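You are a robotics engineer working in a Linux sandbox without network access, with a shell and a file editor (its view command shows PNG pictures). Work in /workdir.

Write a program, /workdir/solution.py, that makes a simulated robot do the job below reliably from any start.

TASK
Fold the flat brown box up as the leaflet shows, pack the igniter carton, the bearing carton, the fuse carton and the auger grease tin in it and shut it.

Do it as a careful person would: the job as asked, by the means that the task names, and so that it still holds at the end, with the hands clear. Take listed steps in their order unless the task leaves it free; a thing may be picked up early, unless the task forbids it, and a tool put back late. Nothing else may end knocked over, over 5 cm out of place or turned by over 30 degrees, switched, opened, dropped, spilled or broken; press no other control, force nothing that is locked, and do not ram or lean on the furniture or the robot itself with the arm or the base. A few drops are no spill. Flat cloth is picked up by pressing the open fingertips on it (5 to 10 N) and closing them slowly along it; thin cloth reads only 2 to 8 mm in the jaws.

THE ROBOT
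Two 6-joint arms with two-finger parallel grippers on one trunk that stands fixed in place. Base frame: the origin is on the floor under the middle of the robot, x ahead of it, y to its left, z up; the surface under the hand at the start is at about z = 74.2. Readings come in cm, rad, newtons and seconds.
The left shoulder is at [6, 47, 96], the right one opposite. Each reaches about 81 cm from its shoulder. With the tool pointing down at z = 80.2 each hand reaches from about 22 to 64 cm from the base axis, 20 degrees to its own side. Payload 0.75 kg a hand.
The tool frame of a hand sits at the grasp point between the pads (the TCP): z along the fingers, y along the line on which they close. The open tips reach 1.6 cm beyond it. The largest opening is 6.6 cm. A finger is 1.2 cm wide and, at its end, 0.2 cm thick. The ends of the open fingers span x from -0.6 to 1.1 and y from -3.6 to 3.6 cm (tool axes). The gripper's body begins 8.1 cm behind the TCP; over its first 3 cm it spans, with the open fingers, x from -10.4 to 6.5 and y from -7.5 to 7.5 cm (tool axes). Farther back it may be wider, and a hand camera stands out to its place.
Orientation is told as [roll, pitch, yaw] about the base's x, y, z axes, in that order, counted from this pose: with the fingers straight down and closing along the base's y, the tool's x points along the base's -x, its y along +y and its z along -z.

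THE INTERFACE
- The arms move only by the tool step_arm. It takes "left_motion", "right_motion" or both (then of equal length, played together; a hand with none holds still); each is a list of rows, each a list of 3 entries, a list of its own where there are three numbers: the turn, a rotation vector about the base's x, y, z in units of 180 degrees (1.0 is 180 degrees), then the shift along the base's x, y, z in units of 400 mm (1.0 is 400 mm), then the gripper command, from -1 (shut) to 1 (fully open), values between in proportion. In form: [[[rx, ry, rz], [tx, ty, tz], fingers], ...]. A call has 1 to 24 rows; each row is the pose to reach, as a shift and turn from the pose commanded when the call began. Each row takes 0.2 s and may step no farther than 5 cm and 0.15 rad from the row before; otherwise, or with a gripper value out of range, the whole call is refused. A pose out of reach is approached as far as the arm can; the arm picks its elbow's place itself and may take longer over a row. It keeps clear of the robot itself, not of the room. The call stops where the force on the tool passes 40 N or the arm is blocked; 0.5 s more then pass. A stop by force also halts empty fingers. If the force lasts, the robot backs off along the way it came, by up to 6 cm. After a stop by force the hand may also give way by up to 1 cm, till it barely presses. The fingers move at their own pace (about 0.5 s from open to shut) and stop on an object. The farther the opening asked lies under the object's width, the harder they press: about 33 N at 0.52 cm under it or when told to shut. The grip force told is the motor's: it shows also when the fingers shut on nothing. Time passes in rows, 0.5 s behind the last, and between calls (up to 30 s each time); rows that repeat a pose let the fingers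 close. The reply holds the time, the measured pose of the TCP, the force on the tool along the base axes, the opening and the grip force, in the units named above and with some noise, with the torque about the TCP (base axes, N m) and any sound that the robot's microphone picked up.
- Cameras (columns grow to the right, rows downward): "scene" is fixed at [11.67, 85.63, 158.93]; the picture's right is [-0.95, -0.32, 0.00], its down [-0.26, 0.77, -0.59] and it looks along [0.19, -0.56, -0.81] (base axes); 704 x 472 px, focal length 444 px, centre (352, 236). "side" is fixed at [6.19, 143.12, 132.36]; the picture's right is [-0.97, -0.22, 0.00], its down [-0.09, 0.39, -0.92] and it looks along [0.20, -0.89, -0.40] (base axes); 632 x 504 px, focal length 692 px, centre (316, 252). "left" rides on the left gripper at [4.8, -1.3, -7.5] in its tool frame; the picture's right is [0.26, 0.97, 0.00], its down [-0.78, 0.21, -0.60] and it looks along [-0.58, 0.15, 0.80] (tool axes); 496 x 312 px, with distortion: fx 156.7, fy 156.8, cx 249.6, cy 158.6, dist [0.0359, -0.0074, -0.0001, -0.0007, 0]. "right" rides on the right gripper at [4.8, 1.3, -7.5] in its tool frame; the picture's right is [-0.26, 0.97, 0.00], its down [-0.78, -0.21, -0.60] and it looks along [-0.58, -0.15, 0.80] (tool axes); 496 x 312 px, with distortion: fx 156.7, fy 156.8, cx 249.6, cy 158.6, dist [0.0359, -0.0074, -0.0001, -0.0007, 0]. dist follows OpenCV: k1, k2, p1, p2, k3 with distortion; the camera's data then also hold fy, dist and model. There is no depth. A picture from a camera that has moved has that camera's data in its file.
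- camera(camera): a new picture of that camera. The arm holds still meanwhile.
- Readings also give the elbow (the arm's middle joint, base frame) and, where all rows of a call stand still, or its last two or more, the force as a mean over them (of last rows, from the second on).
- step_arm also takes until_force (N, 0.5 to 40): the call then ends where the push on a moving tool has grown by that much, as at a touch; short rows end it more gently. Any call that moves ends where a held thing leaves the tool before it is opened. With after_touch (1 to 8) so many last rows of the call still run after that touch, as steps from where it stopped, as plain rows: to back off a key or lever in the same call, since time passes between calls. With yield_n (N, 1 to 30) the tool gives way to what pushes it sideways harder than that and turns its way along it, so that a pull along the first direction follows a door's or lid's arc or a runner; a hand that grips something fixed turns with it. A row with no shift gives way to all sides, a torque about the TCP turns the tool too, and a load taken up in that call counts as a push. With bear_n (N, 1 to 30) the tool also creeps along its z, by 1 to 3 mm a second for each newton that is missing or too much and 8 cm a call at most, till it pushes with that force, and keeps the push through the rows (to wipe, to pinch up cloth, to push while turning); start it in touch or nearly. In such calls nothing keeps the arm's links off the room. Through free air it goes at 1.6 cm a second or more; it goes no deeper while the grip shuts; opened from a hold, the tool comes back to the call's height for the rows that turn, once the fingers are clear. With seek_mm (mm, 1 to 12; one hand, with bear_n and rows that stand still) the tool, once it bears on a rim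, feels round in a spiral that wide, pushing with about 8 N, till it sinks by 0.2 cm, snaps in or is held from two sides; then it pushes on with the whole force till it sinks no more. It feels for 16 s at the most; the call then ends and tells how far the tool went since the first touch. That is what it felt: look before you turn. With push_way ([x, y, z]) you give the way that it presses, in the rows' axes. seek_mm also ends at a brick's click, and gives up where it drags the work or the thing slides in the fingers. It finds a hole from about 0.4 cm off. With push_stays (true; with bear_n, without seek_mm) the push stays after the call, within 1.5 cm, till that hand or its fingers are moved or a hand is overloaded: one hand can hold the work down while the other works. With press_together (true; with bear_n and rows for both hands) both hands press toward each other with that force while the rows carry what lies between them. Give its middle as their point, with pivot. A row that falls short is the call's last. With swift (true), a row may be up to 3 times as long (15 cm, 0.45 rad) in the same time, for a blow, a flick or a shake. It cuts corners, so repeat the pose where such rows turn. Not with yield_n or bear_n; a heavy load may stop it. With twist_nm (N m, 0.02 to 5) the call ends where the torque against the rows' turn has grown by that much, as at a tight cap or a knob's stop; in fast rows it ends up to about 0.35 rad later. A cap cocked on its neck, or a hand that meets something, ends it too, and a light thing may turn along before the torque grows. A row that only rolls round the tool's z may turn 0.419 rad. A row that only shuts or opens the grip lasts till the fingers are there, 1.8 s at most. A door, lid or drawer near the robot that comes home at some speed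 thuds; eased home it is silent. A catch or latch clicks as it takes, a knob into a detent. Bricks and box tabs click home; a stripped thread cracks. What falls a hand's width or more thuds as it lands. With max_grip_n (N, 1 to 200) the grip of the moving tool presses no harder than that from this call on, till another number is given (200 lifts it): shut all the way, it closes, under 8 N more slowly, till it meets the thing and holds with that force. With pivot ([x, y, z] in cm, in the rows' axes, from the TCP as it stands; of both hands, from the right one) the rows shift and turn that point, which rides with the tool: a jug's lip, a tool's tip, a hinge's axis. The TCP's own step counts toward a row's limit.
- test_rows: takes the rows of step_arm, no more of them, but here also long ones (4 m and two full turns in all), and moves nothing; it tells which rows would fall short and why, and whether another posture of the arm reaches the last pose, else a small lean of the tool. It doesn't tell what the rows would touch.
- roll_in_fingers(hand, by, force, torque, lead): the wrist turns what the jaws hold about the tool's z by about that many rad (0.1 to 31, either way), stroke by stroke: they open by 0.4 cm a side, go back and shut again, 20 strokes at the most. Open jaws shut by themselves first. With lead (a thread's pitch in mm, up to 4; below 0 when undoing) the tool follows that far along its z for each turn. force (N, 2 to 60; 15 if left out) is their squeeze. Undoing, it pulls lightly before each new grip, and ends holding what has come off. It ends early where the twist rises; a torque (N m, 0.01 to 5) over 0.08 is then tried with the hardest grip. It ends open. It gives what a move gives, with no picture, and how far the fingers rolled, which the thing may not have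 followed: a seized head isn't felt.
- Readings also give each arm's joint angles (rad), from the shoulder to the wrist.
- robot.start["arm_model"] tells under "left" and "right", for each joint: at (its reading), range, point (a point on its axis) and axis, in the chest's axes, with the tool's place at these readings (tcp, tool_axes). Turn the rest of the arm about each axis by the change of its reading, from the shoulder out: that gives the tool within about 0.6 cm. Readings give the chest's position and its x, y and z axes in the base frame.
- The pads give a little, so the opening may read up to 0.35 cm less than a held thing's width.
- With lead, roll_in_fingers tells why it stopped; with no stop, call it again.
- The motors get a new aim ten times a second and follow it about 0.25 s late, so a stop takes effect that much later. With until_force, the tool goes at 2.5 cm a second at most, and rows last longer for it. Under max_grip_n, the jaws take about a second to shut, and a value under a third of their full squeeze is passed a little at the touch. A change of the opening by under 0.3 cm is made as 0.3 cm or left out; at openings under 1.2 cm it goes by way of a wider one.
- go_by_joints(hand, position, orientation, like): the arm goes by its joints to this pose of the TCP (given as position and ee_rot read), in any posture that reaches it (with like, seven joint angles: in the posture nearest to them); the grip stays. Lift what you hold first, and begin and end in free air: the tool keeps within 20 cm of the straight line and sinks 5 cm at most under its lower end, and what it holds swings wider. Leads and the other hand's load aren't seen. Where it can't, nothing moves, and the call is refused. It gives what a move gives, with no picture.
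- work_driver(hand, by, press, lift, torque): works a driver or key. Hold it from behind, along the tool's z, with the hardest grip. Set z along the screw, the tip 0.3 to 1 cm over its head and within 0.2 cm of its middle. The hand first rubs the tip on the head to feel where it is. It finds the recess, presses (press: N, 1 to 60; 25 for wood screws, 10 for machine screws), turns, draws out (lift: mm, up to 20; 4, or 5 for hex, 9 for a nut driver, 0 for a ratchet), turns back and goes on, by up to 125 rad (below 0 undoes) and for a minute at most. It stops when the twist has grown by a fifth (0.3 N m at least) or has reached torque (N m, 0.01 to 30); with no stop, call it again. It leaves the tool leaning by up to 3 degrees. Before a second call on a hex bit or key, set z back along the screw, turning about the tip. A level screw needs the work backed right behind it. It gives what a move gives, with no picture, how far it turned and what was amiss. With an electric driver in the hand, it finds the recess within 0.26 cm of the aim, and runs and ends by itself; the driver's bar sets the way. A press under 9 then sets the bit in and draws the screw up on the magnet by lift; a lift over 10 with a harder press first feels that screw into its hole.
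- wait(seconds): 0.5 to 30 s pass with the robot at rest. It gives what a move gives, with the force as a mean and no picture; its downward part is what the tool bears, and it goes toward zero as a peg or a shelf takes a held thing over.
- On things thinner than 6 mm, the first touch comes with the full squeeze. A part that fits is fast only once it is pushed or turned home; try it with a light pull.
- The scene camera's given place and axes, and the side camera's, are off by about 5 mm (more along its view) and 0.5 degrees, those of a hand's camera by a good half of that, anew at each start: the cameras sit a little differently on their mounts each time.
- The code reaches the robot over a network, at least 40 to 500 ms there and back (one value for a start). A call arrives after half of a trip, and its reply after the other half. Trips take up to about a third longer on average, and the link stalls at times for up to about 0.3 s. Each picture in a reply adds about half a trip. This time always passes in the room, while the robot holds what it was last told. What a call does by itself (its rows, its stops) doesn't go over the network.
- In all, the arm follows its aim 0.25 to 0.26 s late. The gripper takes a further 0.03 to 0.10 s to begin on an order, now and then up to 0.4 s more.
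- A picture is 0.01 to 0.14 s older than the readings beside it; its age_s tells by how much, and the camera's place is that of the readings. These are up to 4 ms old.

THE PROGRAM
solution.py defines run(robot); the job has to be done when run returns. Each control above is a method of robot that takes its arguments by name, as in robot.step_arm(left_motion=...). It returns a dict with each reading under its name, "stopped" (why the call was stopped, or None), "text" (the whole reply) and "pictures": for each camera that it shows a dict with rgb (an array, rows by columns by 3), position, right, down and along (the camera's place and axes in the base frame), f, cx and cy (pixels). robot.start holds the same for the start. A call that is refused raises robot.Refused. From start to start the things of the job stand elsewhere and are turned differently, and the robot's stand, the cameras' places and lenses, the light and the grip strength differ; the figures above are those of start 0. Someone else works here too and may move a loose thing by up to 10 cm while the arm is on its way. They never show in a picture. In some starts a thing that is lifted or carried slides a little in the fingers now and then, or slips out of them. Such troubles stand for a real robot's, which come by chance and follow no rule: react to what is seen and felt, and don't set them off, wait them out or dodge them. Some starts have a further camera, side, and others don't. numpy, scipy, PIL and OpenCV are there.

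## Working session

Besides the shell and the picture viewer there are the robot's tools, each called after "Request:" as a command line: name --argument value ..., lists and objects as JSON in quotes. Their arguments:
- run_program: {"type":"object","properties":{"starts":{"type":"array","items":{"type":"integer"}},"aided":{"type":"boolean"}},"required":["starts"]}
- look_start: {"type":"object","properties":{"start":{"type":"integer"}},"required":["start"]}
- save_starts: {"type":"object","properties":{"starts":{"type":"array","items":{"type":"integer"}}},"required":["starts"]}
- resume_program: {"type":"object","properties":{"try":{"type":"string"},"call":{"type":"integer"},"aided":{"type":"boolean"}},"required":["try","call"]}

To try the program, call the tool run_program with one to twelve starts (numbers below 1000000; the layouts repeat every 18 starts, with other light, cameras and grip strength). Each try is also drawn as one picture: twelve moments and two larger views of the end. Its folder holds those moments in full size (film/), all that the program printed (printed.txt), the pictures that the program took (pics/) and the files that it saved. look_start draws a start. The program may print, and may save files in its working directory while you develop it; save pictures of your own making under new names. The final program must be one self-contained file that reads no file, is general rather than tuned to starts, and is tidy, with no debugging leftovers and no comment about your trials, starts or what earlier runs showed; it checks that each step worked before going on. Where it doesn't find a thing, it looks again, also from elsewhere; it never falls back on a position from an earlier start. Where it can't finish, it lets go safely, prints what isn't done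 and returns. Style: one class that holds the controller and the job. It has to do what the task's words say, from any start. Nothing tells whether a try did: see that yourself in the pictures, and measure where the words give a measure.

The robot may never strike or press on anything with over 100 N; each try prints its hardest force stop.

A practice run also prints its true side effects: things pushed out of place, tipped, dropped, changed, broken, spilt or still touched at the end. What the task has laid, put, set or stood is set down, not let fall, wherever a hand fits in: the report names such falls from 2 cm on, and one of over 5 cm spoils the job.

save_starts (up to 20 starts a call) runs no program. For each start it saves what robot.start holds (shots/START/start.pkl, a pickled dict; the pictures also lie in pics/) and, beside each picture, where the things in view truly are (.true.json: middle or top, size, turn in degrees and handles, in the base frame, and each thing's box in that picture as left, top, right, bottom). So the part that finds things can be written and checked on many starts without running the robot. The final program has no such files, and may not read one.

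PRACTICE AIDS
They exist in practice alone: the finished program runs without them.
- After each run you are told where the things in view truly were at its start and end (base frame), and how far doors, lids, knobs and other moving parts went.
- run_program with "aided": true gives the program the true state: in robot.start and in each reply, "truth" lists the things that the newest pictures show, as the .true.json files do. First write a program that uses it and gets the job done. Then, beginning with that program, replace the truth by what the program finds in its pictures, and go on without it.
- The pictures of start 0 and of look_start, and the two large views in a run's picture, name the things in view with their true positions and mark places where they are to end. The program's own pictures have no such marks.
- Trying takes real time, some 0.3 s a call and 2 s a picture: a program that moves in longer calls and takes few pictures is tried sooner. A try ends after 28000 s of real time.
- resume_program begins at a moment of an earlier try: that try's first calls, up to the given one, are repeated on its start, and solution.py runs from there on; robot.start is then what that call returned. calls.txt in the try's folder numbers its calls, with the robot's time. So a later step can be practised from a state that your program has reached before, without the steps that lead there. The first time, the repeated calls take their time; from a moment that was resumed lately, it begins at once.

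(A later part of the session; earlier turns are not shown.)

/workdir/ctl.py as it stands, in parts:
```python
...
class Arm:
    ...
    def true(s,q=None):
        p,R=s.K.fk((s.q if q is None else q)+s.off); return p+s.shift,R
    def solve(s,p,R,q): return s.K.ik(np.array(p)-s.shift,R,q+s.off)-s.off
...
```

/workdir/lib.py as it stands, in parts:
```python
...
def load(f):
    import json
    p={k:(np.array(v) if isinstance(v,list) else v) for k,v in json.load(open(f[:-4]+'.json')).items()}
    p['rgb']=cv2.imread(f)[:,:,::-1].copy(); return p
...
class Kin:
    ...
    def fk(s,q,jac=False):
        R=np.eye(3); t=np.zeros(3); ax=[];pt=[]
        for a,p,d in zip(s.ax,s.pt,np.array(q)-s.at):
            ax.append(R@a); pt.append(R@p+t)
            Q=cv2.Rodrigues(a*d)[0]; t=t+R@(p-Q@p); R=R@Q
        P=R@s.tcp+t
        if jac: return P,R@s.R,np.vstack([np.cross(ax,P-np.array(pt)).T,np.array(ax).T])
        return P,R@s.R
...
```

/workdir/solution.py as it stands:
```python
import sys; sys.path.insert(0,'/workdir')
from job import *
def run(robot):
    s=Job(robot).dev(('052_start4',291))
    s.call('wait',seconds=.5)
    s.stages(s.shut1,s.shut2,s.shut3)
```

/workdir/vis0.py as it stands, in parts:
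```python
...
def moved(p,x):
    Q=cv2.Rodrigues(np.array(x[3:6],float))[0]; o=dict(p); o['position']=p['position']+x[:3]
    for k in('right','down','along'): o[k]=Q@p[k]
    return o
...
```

```bash
cd /workdir && cat lib.py && cat vis0.py && cat cal0.py && cat cal1.py && cat mont.py && cat runs/042*/solution.py && cat runs/005*/solution.py && ls runs
```

```text
import numpy as np, cv2, pickle
from scipy.spatial.transform import Rotation as Rot
np.set_printoptions(precision=2,suppress=True,linewidth=200)
R0=np.diag([-1.,1,-1])
A=lambda *a: np.array(a,float)
def unit(v): v=np.array(v,float); return v/np.linalg.norm(v)
def rot(ax,deg): return Rot.from_rotvec(unit(ax)*np.radians(deg)).as_matrix()
X,Y,Z=np.eye(3)
def frame(z,y):
    z=unit(z); y=np.array(y,float); y=unit(y-z*(y@z)); return np.column_stack([np.cross(y,z),y,z])
def framex(z,x):
    z=unit(z); x=np.array(x,float); x=unit(x-z*(x@z)); return np.column_stack([x,np.cross(z,x),z])
class Bot:
    def __init__(s,robot):
        s.r=robot; s.last=robot.start; s.cmd={}; s.g={}; s.log=[]
        for h in('left','right'):
            s.cmd[h]=s.pose(h); s.g[h]=1 if s.last[h+'_grip_width']>3 else -1
    def pose(s,h):
        return np.array(s.last[h+'_position']),Rot.from_euler('xyz',s.last[h+'_ee_rot']).as_matrix()@R0
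    def force(s,h): return np.array(s.last[h+'_ft_force'])
    def dense(s,h,way,step,turn):
        p0,Ra=s.cmd[h]; out=[]
        for p,R in way:
            rv=Rot.from_matrix(R@Ra.T).as_rotvec(); d=np.array(p)-p0
            n=int(max(np.linalg.norm(d)/step,np.linalg.norm(rv)/turn)-1e-6)+1
            out+=[(p0+d*k/n,Rot.from_rotvec(rv*k/n).as_matrix()@Ra) for k in range(1,n+1)]
            p0,Ra=np.array(p,float),R
        return out
    def go(s,left=None,right=None,gl=None,gr=None,step=3,turn=0.13,hold=0,**kw):
        ways={h:s.dense(h,w if isinstance(w,list) else [w],step,turn) for h,w in(('left',left),('right',right)) if w is not None}
        for h,g in(('left',gl),('right',gr)):
            if g is not None:
                s.g[h]=g
                ways.setdefault(h,[s.cmd[h]])
        n=max(len(w) for w in ways.values())+hold
        for h in ways: ways[h]+=[ways[h][-1]]*(n-len(ways[h]))
        for i in range(0,n,24):
            args={}
            for h,w in ways.items():
                p0,Ra=s.cmd[h]
                args[h+'_motion']=[[(Rot.from_matrix(R@Ra.T).as_rotvec()/np.pi).tolist(),((p-p0)/40).tolist(),float(s.g[h])] for p,R in w[i:i+24]]
            s.last=s.r.step_arm(**args,**kw); s.log.append({k:v for k,v in s.last.items() if k!='pictures'})
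            for h,w in ways.items(): s.cmd[h]=w[i:i+24][-1]
            extra=[l for l in s.last['text'].split('\n') if not l.startswith(('left_','right_','chest','clock','left joints','right joints'))]
            if extra: print('   >>',extra)
            if s.last['stopped']:
                print('   STOP',s.last['stopped'])
                for h in ways: s.cmd[h]=s.pose(h)
                break
        return s.last
    def show(s,h,tag=''):
        p,R=s.pose(h); c,Rc=s.cmd[h]
        print(f"{tag} t={s.last['clock']} {h[0]} p={p} err={p-c} rerr={np.degrees(Rot.from_matrix(R@Rc.T).as_rotvec()).round(1)} F={s.force(h)} w={s.last[h+'_grip_width']}")
    def cam(s,c):
        r=s.r.camera(camera=c); s.lastcam=r
        return r['pictures'][c]
    def truth(s,r=None):
        r=r or s.last
        return {t['name'].replace('flat brown box ','').replace('flat brown box','box'):t for t in r['truth']}
    def angles(s,r=None):
        t=s.truth(r)
        o={n:v['now'] for n,v in t.items() if 'now' in v and abs(v['now'])>0.5}
        if 'box' in t: o['box']=(t['box']['centre'],t['box']['yaw'],t['box']['tilt'])
        return o
def proj(p,W):
    d=np.asarray(W,float)-p['position']; z=d@p['along']; x=d@p['right']/z; y=d@p['down']/z
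    if 'dist' in p:
        k1,k2,p1,p2,k3=p['dist']; r=np.minimum(x*x+y*y,5); q=1+k1*r+k2*r*r+k3*r**3
        x,y=x*q+2*p1*x*y+p2*(r+2*x*x),y*q+p1*(r+2*y*y)+2*p2*x*y
    return np.stack([x*p['f']+p['cx'],y*p.get('fy',p['f'])+p['cy']],-1)
def load(f):
    import json
    p={k:(np.array(v) if isinstance(v,list) else v) for k,v in json.load(open(f[:-4]+'.json')).items()}
    p['rgb']=cv2.imread(f)[:,:,::-1].copy(); return p
def warp(p,W):
    uv=proj(p,W).astype('f4'); return cv2.remap(p['rgb'],uv[...,0],uv[...,1],cv2.INTER_CUBIC)
def ik(h,p,R):
    """returns reach (cm, max 60.6), joint angles approx, elbow"""
    S=A(6,47 if h=='left' else -47,96); W=np.array(p)-19.97*R[:,2]; d=W-S
    az=np.arctan2(d[1],d[0]); r=np.hypot(d[0],d[1]); D=np.linalg.norm(d)
    c=np.clip((30.6**2+D*D-30.02**2)/(2*30.6*D),-1,1); e=np.arctan2(d[2],r)+np.arccos(c)
    rad=A(np.cos(az),np.sin(az),0); El=S+30.6*(np.cos(e)*rad+np.sin(e)*Z)
    f=unit(W-El); n=np.cross(Z,rad); up=np.cross(f,n); z=R[:,2]
    j5=np.arccos(np.clip(f@z,-1,1)); j4=np.arctan2(z@n,-z@up)
    ax=unit(np.cross(f,z)); j6=np.arctan2(np.cross(ax,R[:,1])@z,ax@R[:,1])
    return dict(D=round(D,1),j4=round(np.degrees(j4)),j5=round(np.degrees(j5)),j6=round(np.degrees(j6)),W=W.round(1),El=El.round(1))
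def tool(yaw,tx=0,ty=0):
    """tool turned by yaw, then leaned so that it points tx deg toward +x and ty toward +y"""
    z=unit([np.tan(np.radians(tx)),np.tan(np.radians(ty)),-1]); y=rot(Z,yaw)@Y
    return framex(z,rot(Z,yaw)@-X) if abs(y[1])>0.7 else frame(z,y)
def tip(p,R,y=0): return (np.array(p,float)-R@A(0,y,1.6),R)
class Kin:
    def __init__(s,m,chest=(0,0,96)):
        k=[0,1,3,4,5,6]; s.k=k
        s.at=np.array(m['at'])[k]; s.pt=np.array(m['point'])[k]+chest; s.ax=np.array([unit(m['axis'][i]) for i in k])
        s.tcp=np.array(m['tcp'])+chest; s.R=Rot.from_matrix(np.array(m['tool_axes']).T).as_matrix(); s.range=np.array(m['range'])[k]
    def fk(s,q,jac=False):
        R=np.eye(3); t=np.zeros(3); ax=[];pt=[]
        for a,p,d in zip(s.ax,s.pt,np.array(q)-s.at):
            ax.append(R@a); pt.append(R@p+t)
            Q=cv2.Rodrigues(a*d)[0]; t=t+R@(p-Q@p); R=R@Q
        P=R@s.tcp+t
        if jac: return P,R@s.R,np.vstack([np.cross(ax,P-np.array(pt)).T,np.array(ax).T])
        return P,R@s.R
    def ik(s,p,R,q):
        q=np.array(q,float)
        for _ in range(60):
            P,Q,J=s.fk(q,True); e=np.r_[p-P,20*cv2.Rodrigues(R@Q.T)[0].ravel()]; J=J*np.array([1,1,1,20,20,20])[:,None]
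            if np.abs(e).max()<1e-3: break
            d=np.linalg.solve(J.T@J+0.05*np.eye(6),J.T@e); q+=d*min(1,0.3/np.abs(d).max())
        return q
from lib import *
from scipy.optimize import least_squares
from scipy.ndimage import map_coordinates
HALF=[(0,-19.3),(3.8,-19.3),(4.1,-19.6),(7.0,-19.6),(7.3,-19.3),(9.5,-19.3),(9.8,-14.75),None,(10.45,-14.7),(13.9,-14.7),(14.93,-13.0),(14.93,-8.8),(15.08,-8.8),(15.08,8.8),(14.93,8.8),(14.93,13),(13.9,14.4),(10.45,14.4),None,(11.0,15.2),(12.5,16.9),(13.8,19.3),(13.8,29.1),(9.9,30.6),None,(9.1,31.4),(8.1,35.4),(0,35.4)]
def samples(half=HALF,step=0.5):
    P=[];N=[]
    for a,b in zip(half[:-1],half[1:]):
        if a is None or b is None: continue
        a=A(*a);b=A(*b); L=np.linalg.norm(b-a)
        if L<0.8: continue
        t=(b-a)/L
        for s in np.linspace(0.25,L-0.25,int(L/step)+1):
            for m in(1,-1): P.append([m*(a+t*s)[0],(a+t*s)[1],0.3]); N.append([m*t[1],-t[0],0])
    return np.array(P),np.array(N)
def moved(p,x):
    Q=cv2.Rodrigues(np.array(x[3:6],float))[0]; o=dict(p); o['position']=p['position']+x[:3]
    for k in('right','down','along'): o[k]=Q@p[k]
    return o
def fit(p,P,N,prior=(1.5,0.06),x=None,ranges=(22,14,8,4,3)):
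    im=cv2.GaussianBlur(p['rgb'].astype('f4'),(0,0),0.7); sc=im[...,0]-im[...,2]*0.5; tan=(im[...,0]-im[...,2])/(im.sum(2)+30); dark=im.max(2)
    H,Wd=sc.shape; x=np.zeros(6) if x is None else x
    for r in ranges:
        c=moved(p,x); uv=proj(c,P); T=np.cross(Z,N); tg=proj(c,P+0.1*T)-uv; tg/=np.linalg.norm(tg,axis=1)[:,None]; n=np.c_[tg[:,1],-tg[:,0]]; n*=np.sign(((proj(c,P+0.1*N)-uv)*n).sum(1))[:,None]
        s=np.arange(-r-4,r+4.1,0.5); pts=uv[:,None]+s[None,:,None]*n[:,None]
        g=lambda I: map_coordinates(I,[pts[...,1]-.5,pts[...,0]-.5],order=1,cval=np.nan)
        a,t,dk=g(sc),g(tan),g(dark)
        gr=a[:,7:-9]-a[:,9:-7]; good=(t[:,4:-12]>0.07)&(t[:,16:]<0.0)&(dk[:,16:]>35)&(dk[:,4:-12]>60)
        gr=np.where(good&np.isfinite(gr),gr,0); i=gr.argmax(1); k=np.arange(len(i)); ok=(gr[k,i]>8)&((P-c['position'])@c['along']>2)&(i>0)&(i<gr.shape[1]-1)
        i=np.clip(i,1,gr.shape[1]-2); l,m,rr=gr[k,i-1],gr[k,i],gr[k,i+1]; off=np.where((l>0)&(rr>0),0.25*(l-rr)/(l-2*m+rr-1e-6),0)
        tgt=uv+(s[8:-8][i]+off)[:,None]*n
        f=lambda x: np.r_[((proj(moved(p,x),P[ok])-tgt[ok])*n[ok]).sum(1),x[:3]/prior[0],x[3:]/prior[1]]
        o=least_squares(f,x,loss='cauchy',f_scale=max(0.5,r/5)); x=o.x
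    e=o.fun[:-6]
    return x,ok.sum(),np.median(np.abs(e)),np.sqrt(np.diag(np.linalg.inv(o.jac.T@o.jac)))*0.5
if __name__=='__main__':
    st,data=pickle.load(open('runs/005_start4/data.pkl','rb'))
    c=A(36.32,9.42,74.2); B=rot(Z,3.45); P,N=samples(); P=c+P@B.T; N=N@B.T
    out=[]; S=24; u,v=np.meshgrid(np.arange(-17,17,1/S),np.arange(37,-21,-1/S)); Wp=c+np.stack([u,v,0*u+0.3],-1)@B.T; acc=np.zeros(u.shape+(3,)); wt=np.zeros(u.shape)+1e-12
    for h,cmd,r,p in data:
        if p is None: continue
        x,n,e,sd=fit(p,P,N); R=Rot.from_euler('xyz',r[h+'_ee_rot']).as_matrix()@R0; t=np.array(r[h+'_position'])+1.6*R[:,2]
        Q=cv2.Rodrigues(x[3:])[0]; dt=p['position']+x[:3]+Q@(t-p['position'])-t
        if len(out)%3==0: print(h[0],n,round(e,2),'tip',dt,'rot',np.degrees(x[3:]).round(1),'sd',sd[:3].max().round(2),np.degrees(sd[3:].max()).round(1),'q',np.degrees(r[h+'_joint angles']).round(0)[[0,1,3,4,5,6]])
        out.append((h,r,p,x,n,e,sd))
        if e<0.5 and n>60:
            m=moved(p,x); m['cx']-=.5; m['cy']-=.5; im=warp(m,Wp).astype(float); d=Wp-m['position']; w=(d@m['along']>1)*(cv2.erode(im.max(2),np.ones((15,15)))>25)*(15/np.linalg.norm(d,axis=2))**8
            acc+=im*w[...,None]; wt+=w
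    pickle.dump(out,open('fits.pkl','wb'))
    im=(acc/wt[...,None]).astype('u1')
    for a,b in zip(HALF[:-1],HALF[1:]):
        if a and b: cv2.line(im,(int((a[0]+17)*S),int((37-a[1])*S)),(int((b[0]+17)*S),int((37-b[1])*S)),(255,0,0))
    cv2.imwrite('pics/a.png',np.rot90(im)[:,:,::-1])
from vis0 import *
exec(open('sysid.py').read().split('pan=[]')[0].split("'rb'))")[1])
st,data=pickle.load(open('runs/005_start4/data.pkl','rb')); F=pickle.load(open('fits.pkl','rb'))
for h in('left','right'):
    K=Kin(st['arm_model'][h]); alld=[d for d in data if d[0]==h]
    qa=np.array([np.array(d[2][h+'_joint angles'])[K.k] for d in alld]); S=[];s=np.zeros(6)
    for i in range(len(qa)):
        s=np.clip(s+(qa[i]-qa[i-1])/0.004,-1,1) if i else s
        S.append(s)
    S=[s for s,d in zip(S,alld) if d[3] is not None]
    D=[f+(s,) for f,s in zip([f for f in F if f[0]==h],S) if f[4]>40 and f[5]<0.3]
    q=np.array([np.array(d[1][h+'_joint angles'])[K.k] for d in D]); G=np.array([grav(K,a) for a in q])
    def res(x,use,full=False):
        o=[]
        for d,a,g in zip(D,q,G):
            p=d[2]; C=np.column_stack([p['right'],p['down'],p['along']]); P,R=K.fk(a); mp=R.T@(p['position']-P); mR=R.T@C
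            P2,R2=K.fk(a+np.radians(x[:6]+x[12:18]*g*('g' in use)+x[18:24]*d[7]*('b' in use)+x[27:33]*np.tanh(g/0.03)*('s' in use)))
            cp=P2+R2@(mp+x[6:9])+x[24:27]*('o' in use); cR=R2@cv2.Rodrigues(np.radians(x[9:12]))[0]@mR
            m=moved(p,d[3]); Cm=np.column_stack([m['right'],m['down'],m['along']])
            e=np.r_[cp-m['position'],cv2.Rodrigues(cR@Cm.T)[0].ravel()]
            o.append(np.r_[e[:3],np.degrees(e[3:])] if full else e/(d[6]+[.05,.05,.05,.002,.002,.002]))
        return np.array(o) if full else np.r_[np.ravel(o),x/np.r_[[4]*6,[.4]*3,[1]*3,[1,.3,.5,3,3,3],[1]*6,[1]*3,[1]*6]]
    for use in('','o','og','ogb','ogbs'):
        x=least_squares(res,np.zeros(33),args=(use,),loss='soft_l1').x; r=res(x,use,True)
        print(h,use,len(D),'med',np.median(np.abs(r),0)*1.48,'\n   off',x[:6],'mount',x[6:12],'\n   g',x[12:18],'back',x[18:24],'base',x[24:27],'sg',x[27:])
from vis0 import *
exec(open('sysid.py').read().split('pan=[]')[0].split("'rb'))")[1])
st,data=pickle.load(open('runs/005_start4/data.pkl','rb')); F=pickle.load(open('fits.pkl','rb'))
import copy
for h in('left','right'):
    K=Kin(st['arm_model'][h])
    D=[f for f in F if f[0]==h and f[4]>40 and f[5]<0.3]
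    q=np.array([np.array(d[1][h+'_joint angles'])[K.k] for d in D]); G=np.array([grav(K,a) for a in q])
    # read pose vs model pose
    E=[]
    for d,a in zip(D,q):
        P,R=K.fk(a); r=d[1]; Rr=Rot.from_euler('xyz',r[h+'_ee_rot']).as_matrix()@R0; p=d[2]; C=np.column_stack([p['right'],p['down'],p['along']])
        E.append(np.r_[np.array(r[h+'_position'])-P,np.degrees(Rot.from_matrix(Rr@R.T).as_rotvec()),R.T@(p['position']-P),Rr.T@(p['position']-r[h+'_position']),p['age_s']])
    E=np.array(E); print(h,'read-model mean',E.mean(0),'\n sd',E.std(0))
    M=np.mean([K.fk(a)[1].T@np.column_stack([d[2][k] for k in('right','down','along')]) for d,a in zip(D,q)],0); M=Rot.from_matrix(M).as_matrix(); mp=E[:,6:9].mean(0)
    def res(x,use,idx,full=False):
        o=[]
        for i in idx:
            d,a,g=D[i],q[i],G[i]; p=d[2]
            P2,R2=K.fk(a+np.radians(x[:6]+x[12:18]*g*('g' in use)+x[18:24]*(a-q.mean(0))*('k' in use)+x[27:33]*np.tanh(g/0.03)*('s' in use)+('e' in use)*(x[33:39]*np.sin(a)+x[39:45]*np.cos(a))+('f' in use)*(x[45:51]*np.sin(2*a)+x[51:57]*np.cos(2*a))))
            cp=P2+R2@(mp+x[6:9])+x[24:27]*('o' in use); cR=R2@cv2.Rodrigues(np.radians(x[9:12]))[0]@M
            m=moved(p,d[3]); Cm=np.column_stack([m['right'],m['down'],m['along']])
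            w=cv2.Rodrigues(cR@Cm.T)[0].ravel(); e=np.r_[cp-m['position'],w]
            o.append(np.r_[e[:3]+np.cross(w,P2+1.6*R2[:,2]-cp),np.degrees(e[3:])] if full else e/(d[6]+[.05,.05,.05,.002,.002,.002]))
        return np.array(o) if full else np.r_[np.ravel(o),x/np.r_[[4]*6,[.4]*3,[1]*3,[1,.3,.5,3,3,3],[1.5]*6,[1]*3,[1]*6,[1.5]*12,[1]*12]]
    for use in('','o','g','k','s','e','f','ks','es','kg','eg','efgs'):
        I=np.arange(len(D)); x=least_squares(res,np.zeros(57),args=(use,I),loss='soft_l1').x; r=res(x,use,I,True)
        cv=np.vstack([res(least_squares(res,x,args=(use,I[(I//3)%4!=k]),loss='soft_l1',max_nfev=6).x,use,I[(I//3)%4==k],True) for k in range(4)])
        print(h,use.ljust(5),'fit',np.median(np.abs(r),0)*1.48,'cv',np.median(np.abs(cv),0)*1.48,*[(k,x[a:b]) for k,a,b in(('k',18,24),('s',27,33),('g',12,18),('e',33,45)) if k in use and len(use)<3],flush=True)
import sys,glob
from PIL import Image, ImageDraw
# usage: mont.py cols scale [crop l,t,r,b] files...
cols=int(sys.argv[1]); sc=float(sys.argv[2]); fs=sys.argv[3:]; crop=None
if ',' in fs[0]: crop=tuple(map(int,fs[0].split(','))); fs=fs[1:]
ims=[]
for f in fs:
    im=Image.open(f).convert('RGB')
    if crop and not f.endswith(('left.png','right.png')): im=im.crop(crop)
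    if f.endswith(('left.png','right.png')): im=im.rotate(180)
    im=im.resize((int(im.width*sc),int(im.height*sc)),Image.LANCZOS).point(lambda v:int(255*(v/255)**0.75))
    ImageDraw.Draw(im).text((3,3),f.split('/')[-1][:-4],fill=(255,255,0)); ims.append(im)
w=max(i.width for i in ims);h=max(i.height for i in ims)
M=Image.new('RGB',(w*cols,h*((len(ims)+cols-1)//cols)))
for i,im in enumerate(ims): M.paste(im,((i%cols)*w,(i//cols)*h))
M.save('/workdir/pics/a.png'); print(M.size)
import sys; sys.path.insert(0,'/workdir')
from job import *
def run(robot):
    s=Job(robot).dev(('036_start4',137))
    def A(t): s.log(t,[s.ang(n) for n in('front wall','wall top','inner wall')],s.arms['right'].width,s.reply.get('right_grip_force')); s.show('right')
    def seat():
        s.call('wait',seconds=1); s.sync()
        def at(grip,z=2.2,P=0,dv=0,lean=0): return s.spot((0,-8.8+dv,z),tool(0,lean),grip=grip,push=(0,0,-P))
        s.approach(right=at(2.5),gaps=(5.5,2,0),height=7)
        for w in (.95,.85,.75,.6):
            s.move(right=at(w),dwell=4); A(w)
            s.move(right=at(w,1,P=14),dwell=3,step=.3); A('down')
            s.move(right=at(2.5,1),dwell=3); s.move(right=at(2.5),free=['right']); A('open')
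            if s.ang('wall top')>80: break
        s.move(right=at(2.5,8)); s.call('wait',seconds=30); A('w')
    s.stages(seat)
import sys; sys.path.insert(0,'/workdir')
from lib import *
def run(robot):
    b=Bot(robot); rng=np.random.default_rng(0); data=[]
    t=b.truth()['box']; c=np.array(t['centre'])
    K={h:Kin(robot.start['arm_model'][h]) for h in('left','right')}
    b.go(right=(A(34,-30,100),R0))
    for h,sg in(('left',-1),('right',1)):
        if h=='right': b.go(left=(A(34,40,100),R0))
        for i in range(12):
            while True:
                yaw=rng.uniform(-100,100); R=tool(0,rng.uniform(-15,25),sg*rng.uniform(0,40))@rot(Z,-yaw)
                p=A(rng.uniform(28,46),rng.uniform(-5,12),rng.uniform(83,90)); k=ik(h,p,R)
                if k['D']<58 and k['j5']>25 and abs(k['j6'])<160 and abs(k['j4'])<80: break
            b.go(**{h:(p,R)},hold=2); data.append((h,b.cmd[h],b.log[-1],b.cam(h)))
            for j in range(6):
                d=rng.normal(size=3)*rng.choice([0.3,1]); Q=Rot.from_rotvec(rng.normal(size=3)*rng.choice([0,0.03])).as_matrix()
                b.go(**{h:(p+d,Q@R)},hold=2,step=0.7); data.append((h,b.cmd[h],b.log[-1],b.cam(h) if j%3==2 else None))
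    pickle.dump((robot.start,data),open('data.pkl','wb'))
002_start0
003_start4
004_start4
005_start4
006_start4
007_start4
008_start4
009_start4
010_start4
011_start4
012_start4
013_start4
014_start4
015_start4
016_start4
017_start4
018_start4
019_start4
020_start4
021_start4
022_start4
024_start4
025_start4
026_start4
027_start4
028_start4
029_start4
030_start4
031_start4
032_start4
033_start4
034_start4
035_start4
036_start4
037_start4
038_start4
039_start4
040_start4
041_start4
042_start4
043_start4
044_start4
045_start4
046_start4
047_start4
048_start4
049_start4
050_start4
051_start4
052_start4
053_start4
054_start4
055_start4
056_start4
057_start4
```

View /workdir/start0/pics/000_scene.png

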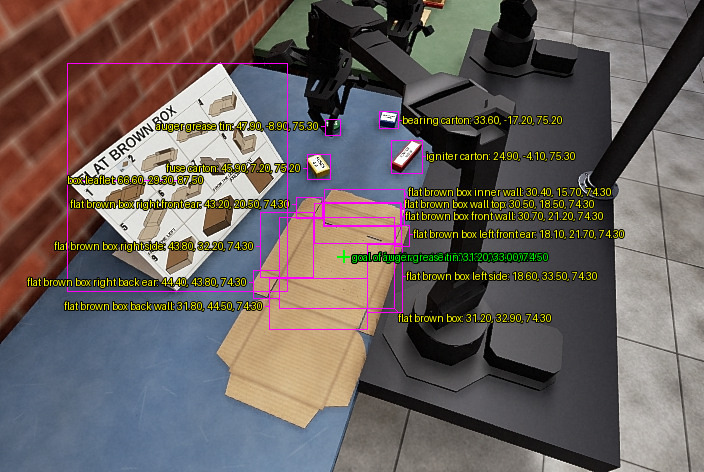

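```bash
cd /workdir && ls shots shots/4 shots/4/pics && python3 mont.py 4 0.55 $(for i in 0 1 2 3 4 5 6 7 8 9 10 11 12 13 14 15; do ls shots/$i/pics/*scene.png; done) && cat shots/4/pics/*scene.true.json | head -c 3000
```

```text
shots:
0
1
10
11
12
13
14
15
16
17
2
22
27
3
32
4
5
6
7
8
9

shots/4:
pics
start.pkl

shots/4/pics:
000_left.json
000_left.png
000_left.true.json
000_right.json
000_right.png
000_right.true.json
000_scene.json
000_scene.png
000_scene.true.json
000_side.json
000_side.png
000_side.true.json
(1548, 1036)
{"time_s": 0.0, "things": [{"name": "flat brown box", "centre": [36.3, 9.4, 74.3], "size": [20.3, 18.3, 0.3], "yaw": 3.0, "tilt": 0, "foot_top_z": [74.2, 74.5], "box": [284, 200, 371, 277]}, {"name": "igniter carton", "centre": [39.6, -16.9, 75.3], "size": [11.0, 3.2, 2.2], "yaw": -72.0, "tilt": 0, "foot_top_z": [74.2, 76.4], "box": [369, 289, 405, 326]}, {"name": "flat brown box inside", "top": [36.3, 9.5, 74.5], "size": [17.6, 14.6], "yaw": 3.0}, {"name": "bearing carton", "centre": [51.0, -24.7, 75.2], "size": [4.6, 4.6, 2.0], "yaw": 140.0, "tilt": 0, "foot_top_z": [74.2, 76.2], "box": [428, 303, 449, 325]}, {"name": "fuse carton", "centre": [36.7, -28.7, 75.2], "size": [6.2, 3.8, 2.0], "yaw": -78.0, "tilt": 0, "foot_top_z": [74.2, 76.2], "box": [382, 335, 410, 364]}, {"name": "auger grease tin", "centre": [53.1, -12.3, 75.3], "size": [4.8, 4.8, 2.1], "yaw": -42.0, "tilt": 0, "foot_top_z": [74.2, 76.3], "box": [413, 264, 432, 283]}, {"name": "flat brown box front wall", "centre": [37.0, -2.2, 74.3], "moves": "turns", "axis": [-1.0, -0.06, 0.0], "pivot": [36.9, 0.2, 74.3], "now": -0.0, "shut_open": [90.0, 0.0], "box": [313, 260, 356, 292]}, {"name": "flat brown box left side", "centre": [23.7, 8.6, 74.3], "moves": "turns", "axis": [-0.06, 1.0,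 0.0], "pivot": [26.2, 8.8, 74.3], "now": 0.0, "shut_open": [90.0, 0.0], "box": [268, 229, 313, 284]}, {"name": "flat brown box wall top", "centre": [37.2, -5.0, 74.3], "moves": "turns", "axis": [-1.0, -0.06, 0.0], "pivot": [37.2, -4.7, 74.3], "now": -0.0, "shut_open": [90.0, 0.0], "box": [323, 278, 349, 292]}, {"name": "flat brown box left front ear", "centre": [24.5, -3.1, 74.3], "handles": [[25.6, -5.3, 74.3]], "moves": "turns", "axis": [-1.0, -0.06, 0.0], "pivot": [24.2, -0.2, 74.3], "now": -0.0, "shut_open": [90.0, 0.0], "box": [297, 276, 322, 300]}, {"name": "flat brown box back wall", "centre": [35.7, 21.0, 74.3], "moves": "turns", "axis": [1.0, 0.06, 0.0], "pivot": [35.8, 18.5, 74.3], "now": -0.0, "shut_open": [90.0, 0.0], "box": [276, 188, 347, 228]}, {"name": "flat brown box right side", "centre": [48.9, 10.1, 74.3], "moves": "turns", "axis": [0.06, -1.0, 0.0], "pivot": [46.5, 10.0, 74.3], "now": 0.0, "shut_open": [90.0, 0.0], "box": [348, 194, 384, 235]}, {"name": "flat brown box inner wall", "centre": [37.4, -7.8, 74.3], "handles": [[37.5, -9.4, 74.3]], "moves": "turns", "axis": [-1.0, -0.06, 0.0], "pivot": [37.2, -5.3, 74.3], "now": 0.0, "shut_open": [90.0, 0.0], "box": [324, 277, 386, 304]}, {"name": "flat brown box right front ear", "centre": [49.6, -1.6, 74.3], "handles": [[49.3, -3.9, 74.3]], "moves": "turns", "axis": [-1.0, -0.06, 0.0], "pivot": [49.5, 1.3, 74.3], "now": -0.0, "shut_open": [90.0, 0.0]}, {"name": "flat brown box left back ear", "centre": [23.1, 20.2, 74.3], "handles": [[23.9, 22.3, 74.3]], "moves": "turns", "axis": [1.0, 0.06, 0.0], "pivot": [23.2, 17.4, 74.3], "now": 0.0, "shut_open": [90.0, 0.0], "box": [263, 215, 283, 235]}, {"name": "flat brown box right back ear", "ce
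```

View /workdir/pics/a.png

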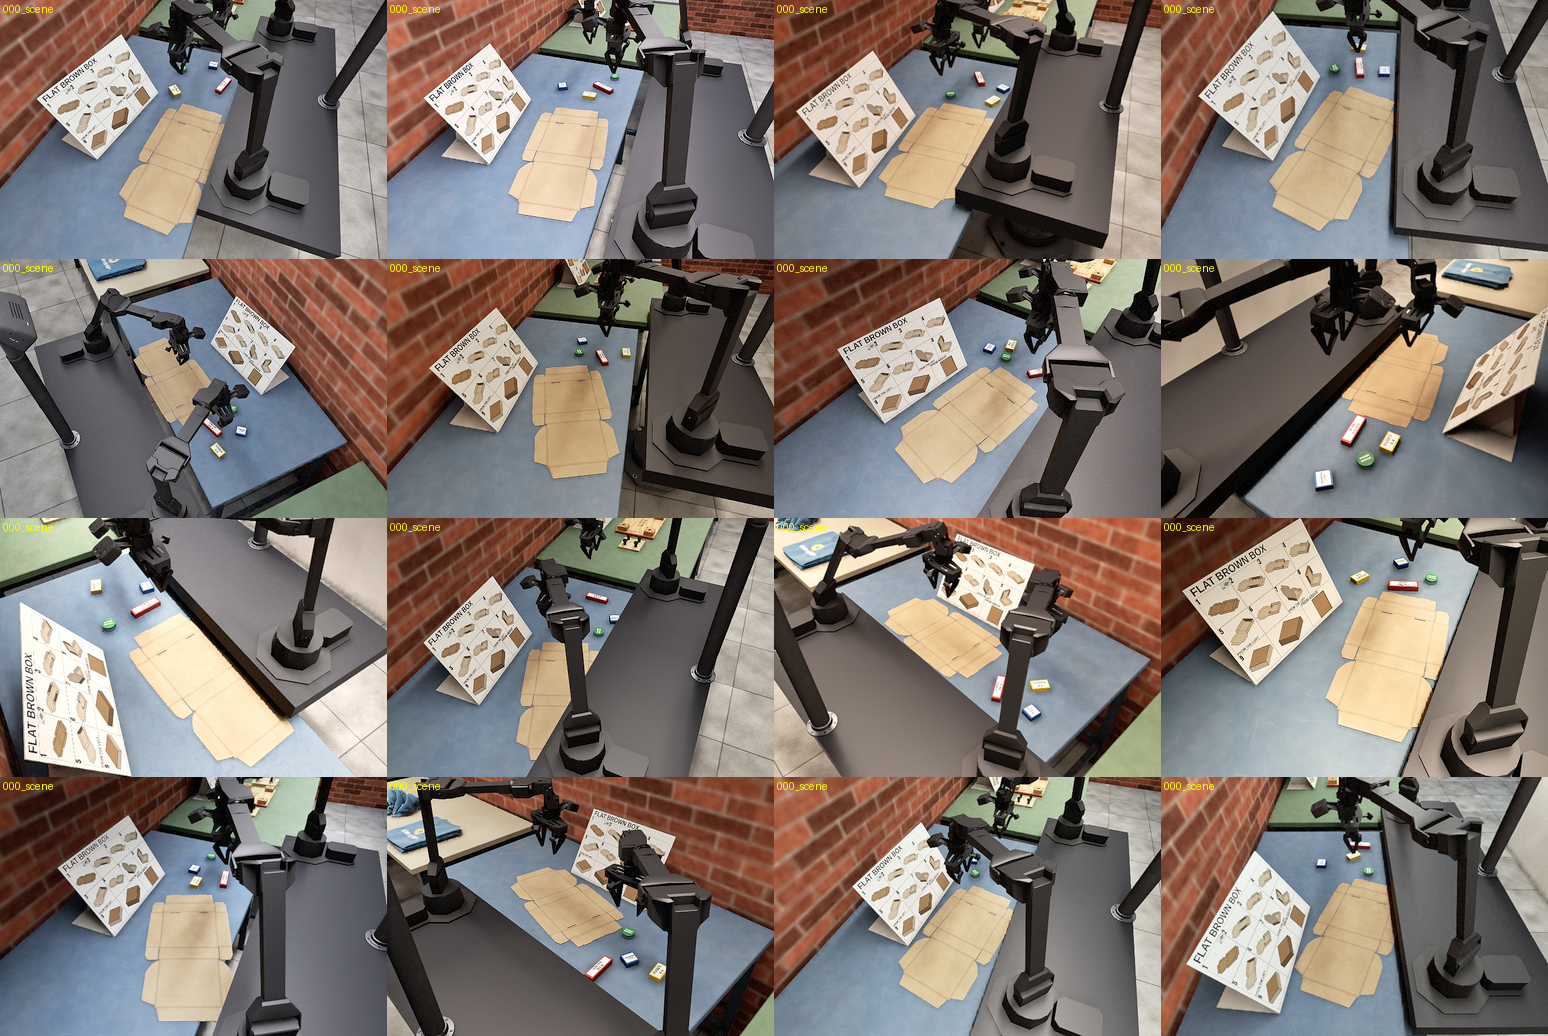

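```bash
cd /workdir && cat > cal2.py <<'E'
from vis0 import *
st,data=pickle.load(open('runs/005_start4/data.pkl','rb')); F=pickle.load(open('fits.pkl','rb'))
for h in('left','right'):
    K=Kin(st['arm_model'][h])
    D=[f for f in F if f[0]==h]; good=[f[4]>40 and f[5]<0.3 for f in D]
    q=np.array([np.array(d[1][h+'_joint angles'])[K.k] for d in D])
    M=np.mean([K.fk(a)[1].T@np.column_stack([d[2][k] for k in('right','down','along')]) for d,a in zip(D,q)],0); M=Rot.from_matrix(M).as_matrix(); mp=np.mean([K.fk(a)[1].T@(d[2]['position']-K.fk(a)[0]) for d,a in zip(D,q)],0)
    def res(x,idx,full=False):
        o=[]
        for i in idx:
            d,a=D[i],q[i]; p=d[2]
            P2,R2,J=K.fk(a+np.radians(x[:6]),True)
            cp=P2+R2@(mp+x[6:9])+x[12:15]; cR=R2@cv2.Rodrigues(np.radians(x[9:12]))[0]@M
            m=moved(p,d[3]); Cm=np.column_stack([m['right'],m['down'],m['along']])
            w=cv2.Rodrigues(cR@Cm.T)[0].ravel(); e=np.r_[cp-m['position'],w]
            o.append(np.r_[e[:3]+np.cross(w,P2+1.6*R2[:,2]-cp),np.degrees(e[3:]),np.degrees(np.linalg.solve(J,np.r_[e[:3]+np.cross(w,P2-cp),w]))] if full else e/(d[6]+[.05,.05,.05,.002,.002,.002]))
        return np.array(o) if full else np.r_[np.ravel(o),x/np.r_[[4]*6,[.4]*3,[1]*3,[1]*3]]
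    I=np.where(good)[0]; x=least_squares(res,np.zeros(15),args=(I,),loss='soft_l1').x; print(h,x,mp)
    for i,r in zip(I,res(x,I,True)):
        if i<24: print(i,'tip',r[:3],'dq',r[6:].round(1),'sd',D[i][6][:3].max().round(2),'q',np.degrees(q[i]).round(1))
E
python3 cal2.py; python3 - <<'E'
import json,glob
for i in range(18):
    T={}
    for p in glob.glob(f'/workdir/shots/{i}/pics/*.true.json'):
        for t in json.load(open(p))['things']: T[t['name']]=t
    g=lambda n:(T[n]['centre'][:2],T[n]['yaw']) if n in T else None
    print(i,T['flat brown box']['foot_top_z'][0],*[g(n) for n in('flat brown box','igniter carton','bearing carton','fuse carton','auger grease tin','box leaflet')])
E
```

```text
left [-1.3  -0.82  0.98  1.71 -0.95 -4.58  0.07 -0.44 -0.63 -0.12  0.45  0.35 -0.52 -0.31 -0.34] [ 4.83 -1.31 -7.24]
0 tip [-0.07 -0.22 -0.04] dq [ 0.3  0.4 -0.6 -0.1  0.3  0.4] sd 0.09 q [57.9 23.2 91.5  4.1 67.5 83.6]
1 tip [-0.08 -0.26  0.03] dq [ 0.3  0.2 -0.4 -0.1  0.1  0.4] sd 0.08 q [57.5 22.6 93.8  3.5 67.  82. ]
2 tip [-0.   -0.2   0.02] dq [ 0.2  0.2 -0.4 -0.2  0.1  0.5] sd 0.09 q [55.5 22.2 91.5  4.2 68.6 81.2]
3 tip [ 0.59  0.12 -0.16] dq [-1.2  1.9 -3.   1.9  2.2 -2.1] sd 0.29 q [46.6 54.2 48.4 20.3 71.5  7.4]
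4 tip [ 0.58  0.02 -0.09] dq [-1.1  2.2 -3.8  1.9  2.5 -2.1] sd 0.25 q [46.3 59.2 43.1 20.2 73.6  7.6]
5 tip [ 0.68  0.14 -0.06] dq [-1.3  1.8 -2.9  2.   2.  -2.3] sd 0.29 q [46.3 54.8 47.4 20.3 71.9  6.7]
6 tip [-0.03 -0.01 -0.03] dq [ 0.1  0.   0.  -0.  -0.   0.1] sd 0.08 q [ 48.3  21.  107.5  39.6  46.2  42. ]
7 tip [-0.13 -0.02 -0.01] dq [ 0.2 -0.   0.1 -0.1 -0.   0.2] sd 0.09 q [ 48.7  20.1 108.7  40.5  45.3  41.6]
8 tip [-0.15 -0.05 -0.06] dq [ 0.3 -0.1  0.1 -0.3 -0.2  0.6] sd 0.07 q [ 47.2  20.5 106.1  40.5  48.1  38.5]
9 tip [ 0.32  0.36 -0.53] dq [-1.   0.3  0.9  1.5 -1.1 -2.9] sd 0.44 q [ 43.5  22.   96.9  17.5  52.5 -54. ]
10 tip [-0.02  0.29 -0.28] dq [-0.3 -0.2  1.1  0.6 -1.1 -1.3] sd 0.37 q [ 43.1  20.9 102.4  18.4  48.3 -56.3]
11 tip [ 0.37  0.49 -0.54] dq [-1.3  0.2  1.1  1.8 -1.1 -3.5] sd 0.46 q [ 44.2  21.3  96.8  16.7  53.  -52.8]
12 tip [0.03 0.03 0.14] dq [-0.1 -0.2  0.2  0.2 -0.1 -0.4] sd 0.21 q [ 55.4  27.3 100.8  31.   27.8 -54. ]
13 tip [-0.02  0.05  0.06] dq [-0.  -0.1  0.1 -0.1  0.  -0.2] sd 0.21 q [ 55.7  27.4 101.4  27.9  28.8 -51.8]
14 tip [ 0.02  0.25 -0.07] dq [-0.5 -0.1  0.4  1.5  0.2 -2.5] sd 0.24 q [ 55.2  26.8 105.   32.8  26.4 -56.3]
15 tip [0.23 0.56 0.16] dq [-1.3 -0.8  0.8  2.1 -0.6 -2.8] sd 0.28 q [ 53.2  26.8  87.3 -17.1  51.8  46.8]
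16 tip [0.2  0.47 0.07] dq [-1.2 -0.5  0.5  2.1 -0.3 -2.7] sd 0.27 q [ 51.9  26.9  88.4 -16.5  49.4  45.8]
17 tip [0.19 0.09 0.09] dq [-0.5  0.2 -0.7  1.   0.7 -1.2] sd 0.23 q [ 53.7  26.9  88.7 -18.7  52.1  48.6]
18 tip [ 0.04 -0.15 -0.02] dq [ 0.2  0.3 -0.7 -0.9  0.5  1.2] sd 0.12 q [ 43.6  18.5 105.   32.7  33.6  64.4]
19 tip [0.03 0.05 0.03] dq [-0.1 -0.   0.   0.3  0.1 -0.4] sd 0.15 q [ 44.5  17.5 107.2  34.1  31.3  63.6]
20 tip [0.11 0.09 0.01] dq [-0.2  0.  -0.1  0.2  0.2 -0.4] sd 0.15 q [ 43.   17.3 105.1  33.6  35.2  64.8]
21 tip [-0.02  0.04  0.1 ] dq [ 0.  -0.2  0.2 -0.1 -0.2 -0. ] sd 0.17 q [ 59.2  22.9  97.7  15.2  32.9 -19.1]
22 tip [-0.09 -0.06  0.14] dq [ 0.2 -0.2 -0.  -0.4  0.   0.4] sd 0.16 q [ 59.8  23.9  98.5  14.3  29.4 -18. ]
23 tip [0.02 0.05 0.03] dq [-0.  -0.1  0.  -0.1  0.1  0.1] sd 0.17 q [ 59.5  23.7  98.   15.3  32.  -19.3]
right [ 1.68  0.16  0.12 -4.78 -0.06  2.72 -0.19 -0.18 -0.11 -0.1   0.52  0.21  0.09  0.3  -0.4 ] [ 4.79  1.28 -7.46]
0 tip [-0.16 -0.06 -0.06] dq [ 0.1 -0.4  0.8 -0.1 -0.6 -0. ] sd 0.13 q [51.7 45.3 66.7 -3.7 50.5 58.1]
1 tip [-0.1  -0.04 -0.03] dq [-0.  -0.3  0.6  0.2 -0.5 -0.2] sd 0.12 q [51.  44.8 69.6 -3.4 47.4 57.1]
2 tip [-0.02 -0.22 -0.19] dq [-0.3 -0.7  1.7  0.6 -1.6 -1. ] sd 0.11 q [50.4 47.5 60.6 -3.  54.2 56. ]
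3 tip [-0.72 -0.03  0.25] dq [ 0.8 -1.4  2.4 -0.8 -1.6  1.2] sd 0.63 q [ 64.1  38.9  75.  -14.2  54.5  52. ]
4 tip [-0.17  0.2   0.38] dq [ 0.1 -0.1 -0.6  0.6  0.6 -0.2] sd 0.64 q [ 65.5  36.8  75.8 -14.4  56.   52.6]
5 tip [0.24 0.13 0.23] dq [-0.4  0.4 -1.4  1.2  1.1 -0.9] sd 0.59 q [ 65.5  37.3  76.2 -17.6  53.2  56.7]
6 tip [-0.03 -0.03 -0.06] dq [ 0.1 -0.   0.2 -0.2 -0.1  0.2] sd 0.1 q [ 54.8  46.2  50.8  -1.9  68.4 -14.3]
7 tip [ 0.09 -0.02 -0.2 ] dq [-0.1 -0.4  1.3 -0.1 -1.4 -0. ] sd 0.12 q [ 54.6  51.5  43.9  -1.1  75.2 -15.8]
8 tip [-0.09 -0.05 -0.03] dq [ 0.2 -0.3  0.7 -0.4 -0.3  0.5] sd 0.09 q [ 54.8  48.9  44.9  -2.   71.6 -14.1]
9 tip [-0.02  0.06  0.08] dq [ 0.1 -0.1  0.  -0.2 -0.1  0.2] sd 0.13 q [ 64.6  44.   62.1  -7.   54.5 142.5]
10 tip [ 0.02 -0.32 -0.05] dq [-0.2 -1.3  2.7 -0.2 -2.1  0. ] sd 0.23 q [ 64.1  44.2  55.4  -6.8  59.9 141.6]
11 tip [0.14 0.14 0.01] dq [-0.   0.7 -1.3  0.1  0.9  0.1] sd 0.22 q [ 66.   43.7  60.3 -12.6  56.2 147.4]
12 tip [-0.09  0.32  0.4 ] dq [ 0.   0.7 -2.3  1.1  2.2 -0.7] sd 0.25 q [ 63.2  41.4  68.9 -13.3  62.6  31. ]
13 tip [0.01 0.35 0.48] dq [-0.1  0.8 -2.7  1.1  2.6 -0.6] sd 0.27 q [ 62.7  41.2  69.9 -13.5  61.9  30.6]
14 tip [-0.1   0.37  0.48] dq [ 0.1  0.5 -2.2  1.   2.1 -0.7] sd 0.24 q [ 63.8  39.3  73.1 -14.6  60.5  32.2]
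15 tip [0.18 0.06 0.03] dq [-0.2  0.6 -1.3  0.4  1.  -0.4] sd 0.19 q [ 60.6  43.6  61.4 -18.8  66.9 100.6]
16 tip [0.21 0.13 0.01] dq [-0.2  0.8 -1.7  0.6  1.1 -0.5] sd 0.18 q [ 61.1  43.4  61.7 -18.7  65.8 101.9]
17 tip [0.13 0.11 0.06] dq [-0.1  0.5 -1.1  0.4  0.8 -0.4] sd 0.15 q [ 60.4  43.1  67.  -19.6  64.1 102.1]
18 tip [-0.19 -0.24 -0.13] dq [ 0.1 -0.7  1.7 -0.1 -1.4 -0.5] sd 0.09 q [57.  38.5 75.2 12.5 49.4 91.9]
19 tip [-0.02  0.03  0.26] dq [-0.2 -0.  -0.5  0.7  0.9 -0.3] sd 0.15 q [58.2 35.3 80.1 12.9 47.2 92.4]
20 tip [ 0.08 -0.06  0.04] dq [-0.3  0.2 -0.4  0.7  0.6 -0.4] sd 0.1 q [58.2 36.3 75.3  9.  47.7 94.9]
21 tip [ 0.12 -0.07 -0.06] dq [-0.1 -0.   0.2 -0.2 -0.3  0. ] sd 0.12 q [54.2 40.4 63.1 -2.6 68.7 -8.6]
22 tip [0.31 0.01 0.14] dq [-0.6  0.7 -1.6  1.   1.3 -1.2] sd 0.19 q [54.6 39.8 67.1 -5.2 65.9 -8. ]
23 tip [ 0.35 -0.    0.22] dq [-0.7  1.  -2.4  1.4  2.3 -1.5] sd 0.22 q [52.9 39.9 68.1 -2.9 63.5 -9.5]
0 74.2 ([31.2, 32.9], -3.0) ([24.9, -4.1], -105.0) ([33.6, -17.2], 5.0) ([45.9, 7.2], 137.0) ([47.9, -8.9], 30.0) ([66.6, 29.3], -101.0)
1 74.2 ([43.3, 11.5], 9.0) ([39.8, -28.2], 156.0) ([59.5, -22.8], 119.0) ([44.1, -19.2], -176.0) ([36.7, -40.7], -98.0) None
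2 74.2 ([34.2, 27.7], 4.0) ([37.6, -15.4], 122.0) ([24.6, -11.0], -21.0) ([25.6, 0.9], 69.0) ([44.5, 2.8], 21.0) None
3 74.2 ([33.9, 24.9], -19.0) ([33.7, -7.4], 100.0) ([23.4, -6.1], -85.0) ([35.3, -20.1], 176.0) ([44.0, -5.2], 112.0) ([62.9, 17.9], -101.0)
4 74.2 ([36.3, 9.4], 3.0) ([39.6, -16.9], -72.0) ([51.0, -24.7], 140.0) ([36.7, -28.7], -78.0) ([53.1, -12.3], -42.0) None
5 74.2 ([47.6, 28.1], 20.0) ([39.0, -0.2], 118.0) ([51.8, -13.1], 29.0) ([27.9, -6.9], 99.0) ([50.7, -1.7], -59.0) None
6 74.2 ([38.7, 18.2], -11.0) ([28.8, -9.0], -131.0) ([54.3, -9.2], 97.0) ([47.2, -16.6], 105.0) ([45.0, -8.5], 15.0) None
7 74.2 ([30.8, 24.1], 9.0) ([30.9, -3.2], -84.0) ([33.1, -21.1], -47.0) ([42.0, -1.7], 94.0) ([39.0, -10.4], 59.0) ([62.1, 31.1], -88.0)
8 74.2 ([28.5, 28.2], 4.0) ([29.8, -0.2], 6.0) ([24.4, -9.7], -98.0) ([40.3, -20.4], -111.0) ([44.3, 0.4], 168.0) ([64.6, 27.3], -103.0)
9 74.2 ([28.5, 15.0], 23.0) ([35.4, -37.2], 180.0) ([21.9, -25.7], -153.0) ([43.8, -10.2], 83.0) ([25.2, -14.2], -73.0) ([60.7, 19.2], -87.0)
10 74.2 ([38.1, 10.4], 0.0) ([33.0, -20.9], 33.0) ([33.4, -35.6], -99.0) ([44.6, -30.0], -36.0) ([56.9, -8.2], -125.0) None
11 74.2 ([34.3, 12.0], 9.0) ([41.0, -10.7], 24.0) ([46.8, -24.1], 48.0) ([57.3, -8.2], 66.0) ([32.9, -19.4], -171.0) None
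12 74.2 ([40.1, 10.2], 23.0) ([37.2, -23.3], -79.0) ([52.7, -25.2], -90.0) ([48.3, -16.1], 92.0) ([49.2, -38.7], -178.0) None
13 74.2 ([44.7, 22.0], -12.0) ([28.3, -7.6], 7.0) ([38.4, -11.9], 160.0) ([40.4, -22.1], 9.0) ([48.5, -3.1], 100.0) None
14 74.2 ([33.8, 18.7], -8.0) ([28.4, -12.2], 178.0) ([46.9, -18.8], 10.0) ([31.9, -29.4], 56.0) ([42.3, -9.3], 148.0) ([60.8, 16.9], -92.0)
15 74.2 ([30.1, 15.9], -20.0) ([30.1, -29.9], -5.0) ([48.4, -15.2], -91.0) ([33.4, -21.0], 32.0) ([26.5, -9.1], 95.0) None
16 74.2 ([31.7, 14.8], -1.0) ([33.3, -18.8], -59.0) ([44.0, -25.2], -164.0) ([49.9, -14.9], -30.0) ([34.4, -31.3], -118.0) None
17 74.2 ([38.7, 25.0], 11.0) ([44.9, -4.5], -6.0) ([25.2, -22.4], 86.0) ([36.3, -13.3], 42.0) ([53.4, -12.9], 173.0) None
```

```bash
cd /workdir && python3 - <<'E'
import pickle,cv2,numpy as np
st,data=pickle.load(open('runs/005_start4/data.pkl','rb'))
P=[d[3] for d in data if d[3] is not None]
print(P[0].keys(), {k:v for k,v in P[0].items() if k!='rgb'})
a=np.vstack([np.hstack([P[i]['rgb'] for i in r]) for r in((0,3,6),(36,42,54))])
cv2.imwrite('pics/a.png',a[:,:,::-1])
E
python3 - <<'E'
import cv2,numpy as np
ims=[cv2.resize(cv2.imread(f'/workdir/shots/{i}/pics/000_{h}.png'),None,fx=.5,fy=.5,interpolation=cv2.INTER_AREA) for i in range(18) for h in('left','right')]
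cv2.imwrite('/workdir/pics/b.png',np.vstack([np.hstack(ims[i:i+6]) for i in range(0,36,6)]))
E
```

```text
dict_keys(['position', 'right', 'down', 'along', 'f', 'cx', 'cy', 'fy', 'dist', 'model', 'age_s', 'rgb']) {'position': array([25.05,  5.75, 96.36]), 'right': array([-0.6706,  0.7404,  0.0458]), 'down': array([0.6361, 0.5421, 0.5492]), 'along': array([ 0.3818,  0.3973, -0.8345]), 'f': 156.7, 'cx': 249.6, 'cy': 158.6, 'fy': 156.8, 'dist': array([ 0.0359, -0.0074, -0.0001, -0.0007,  0.    ]), 'model': 'radial', 'age_s': 0.05}
```

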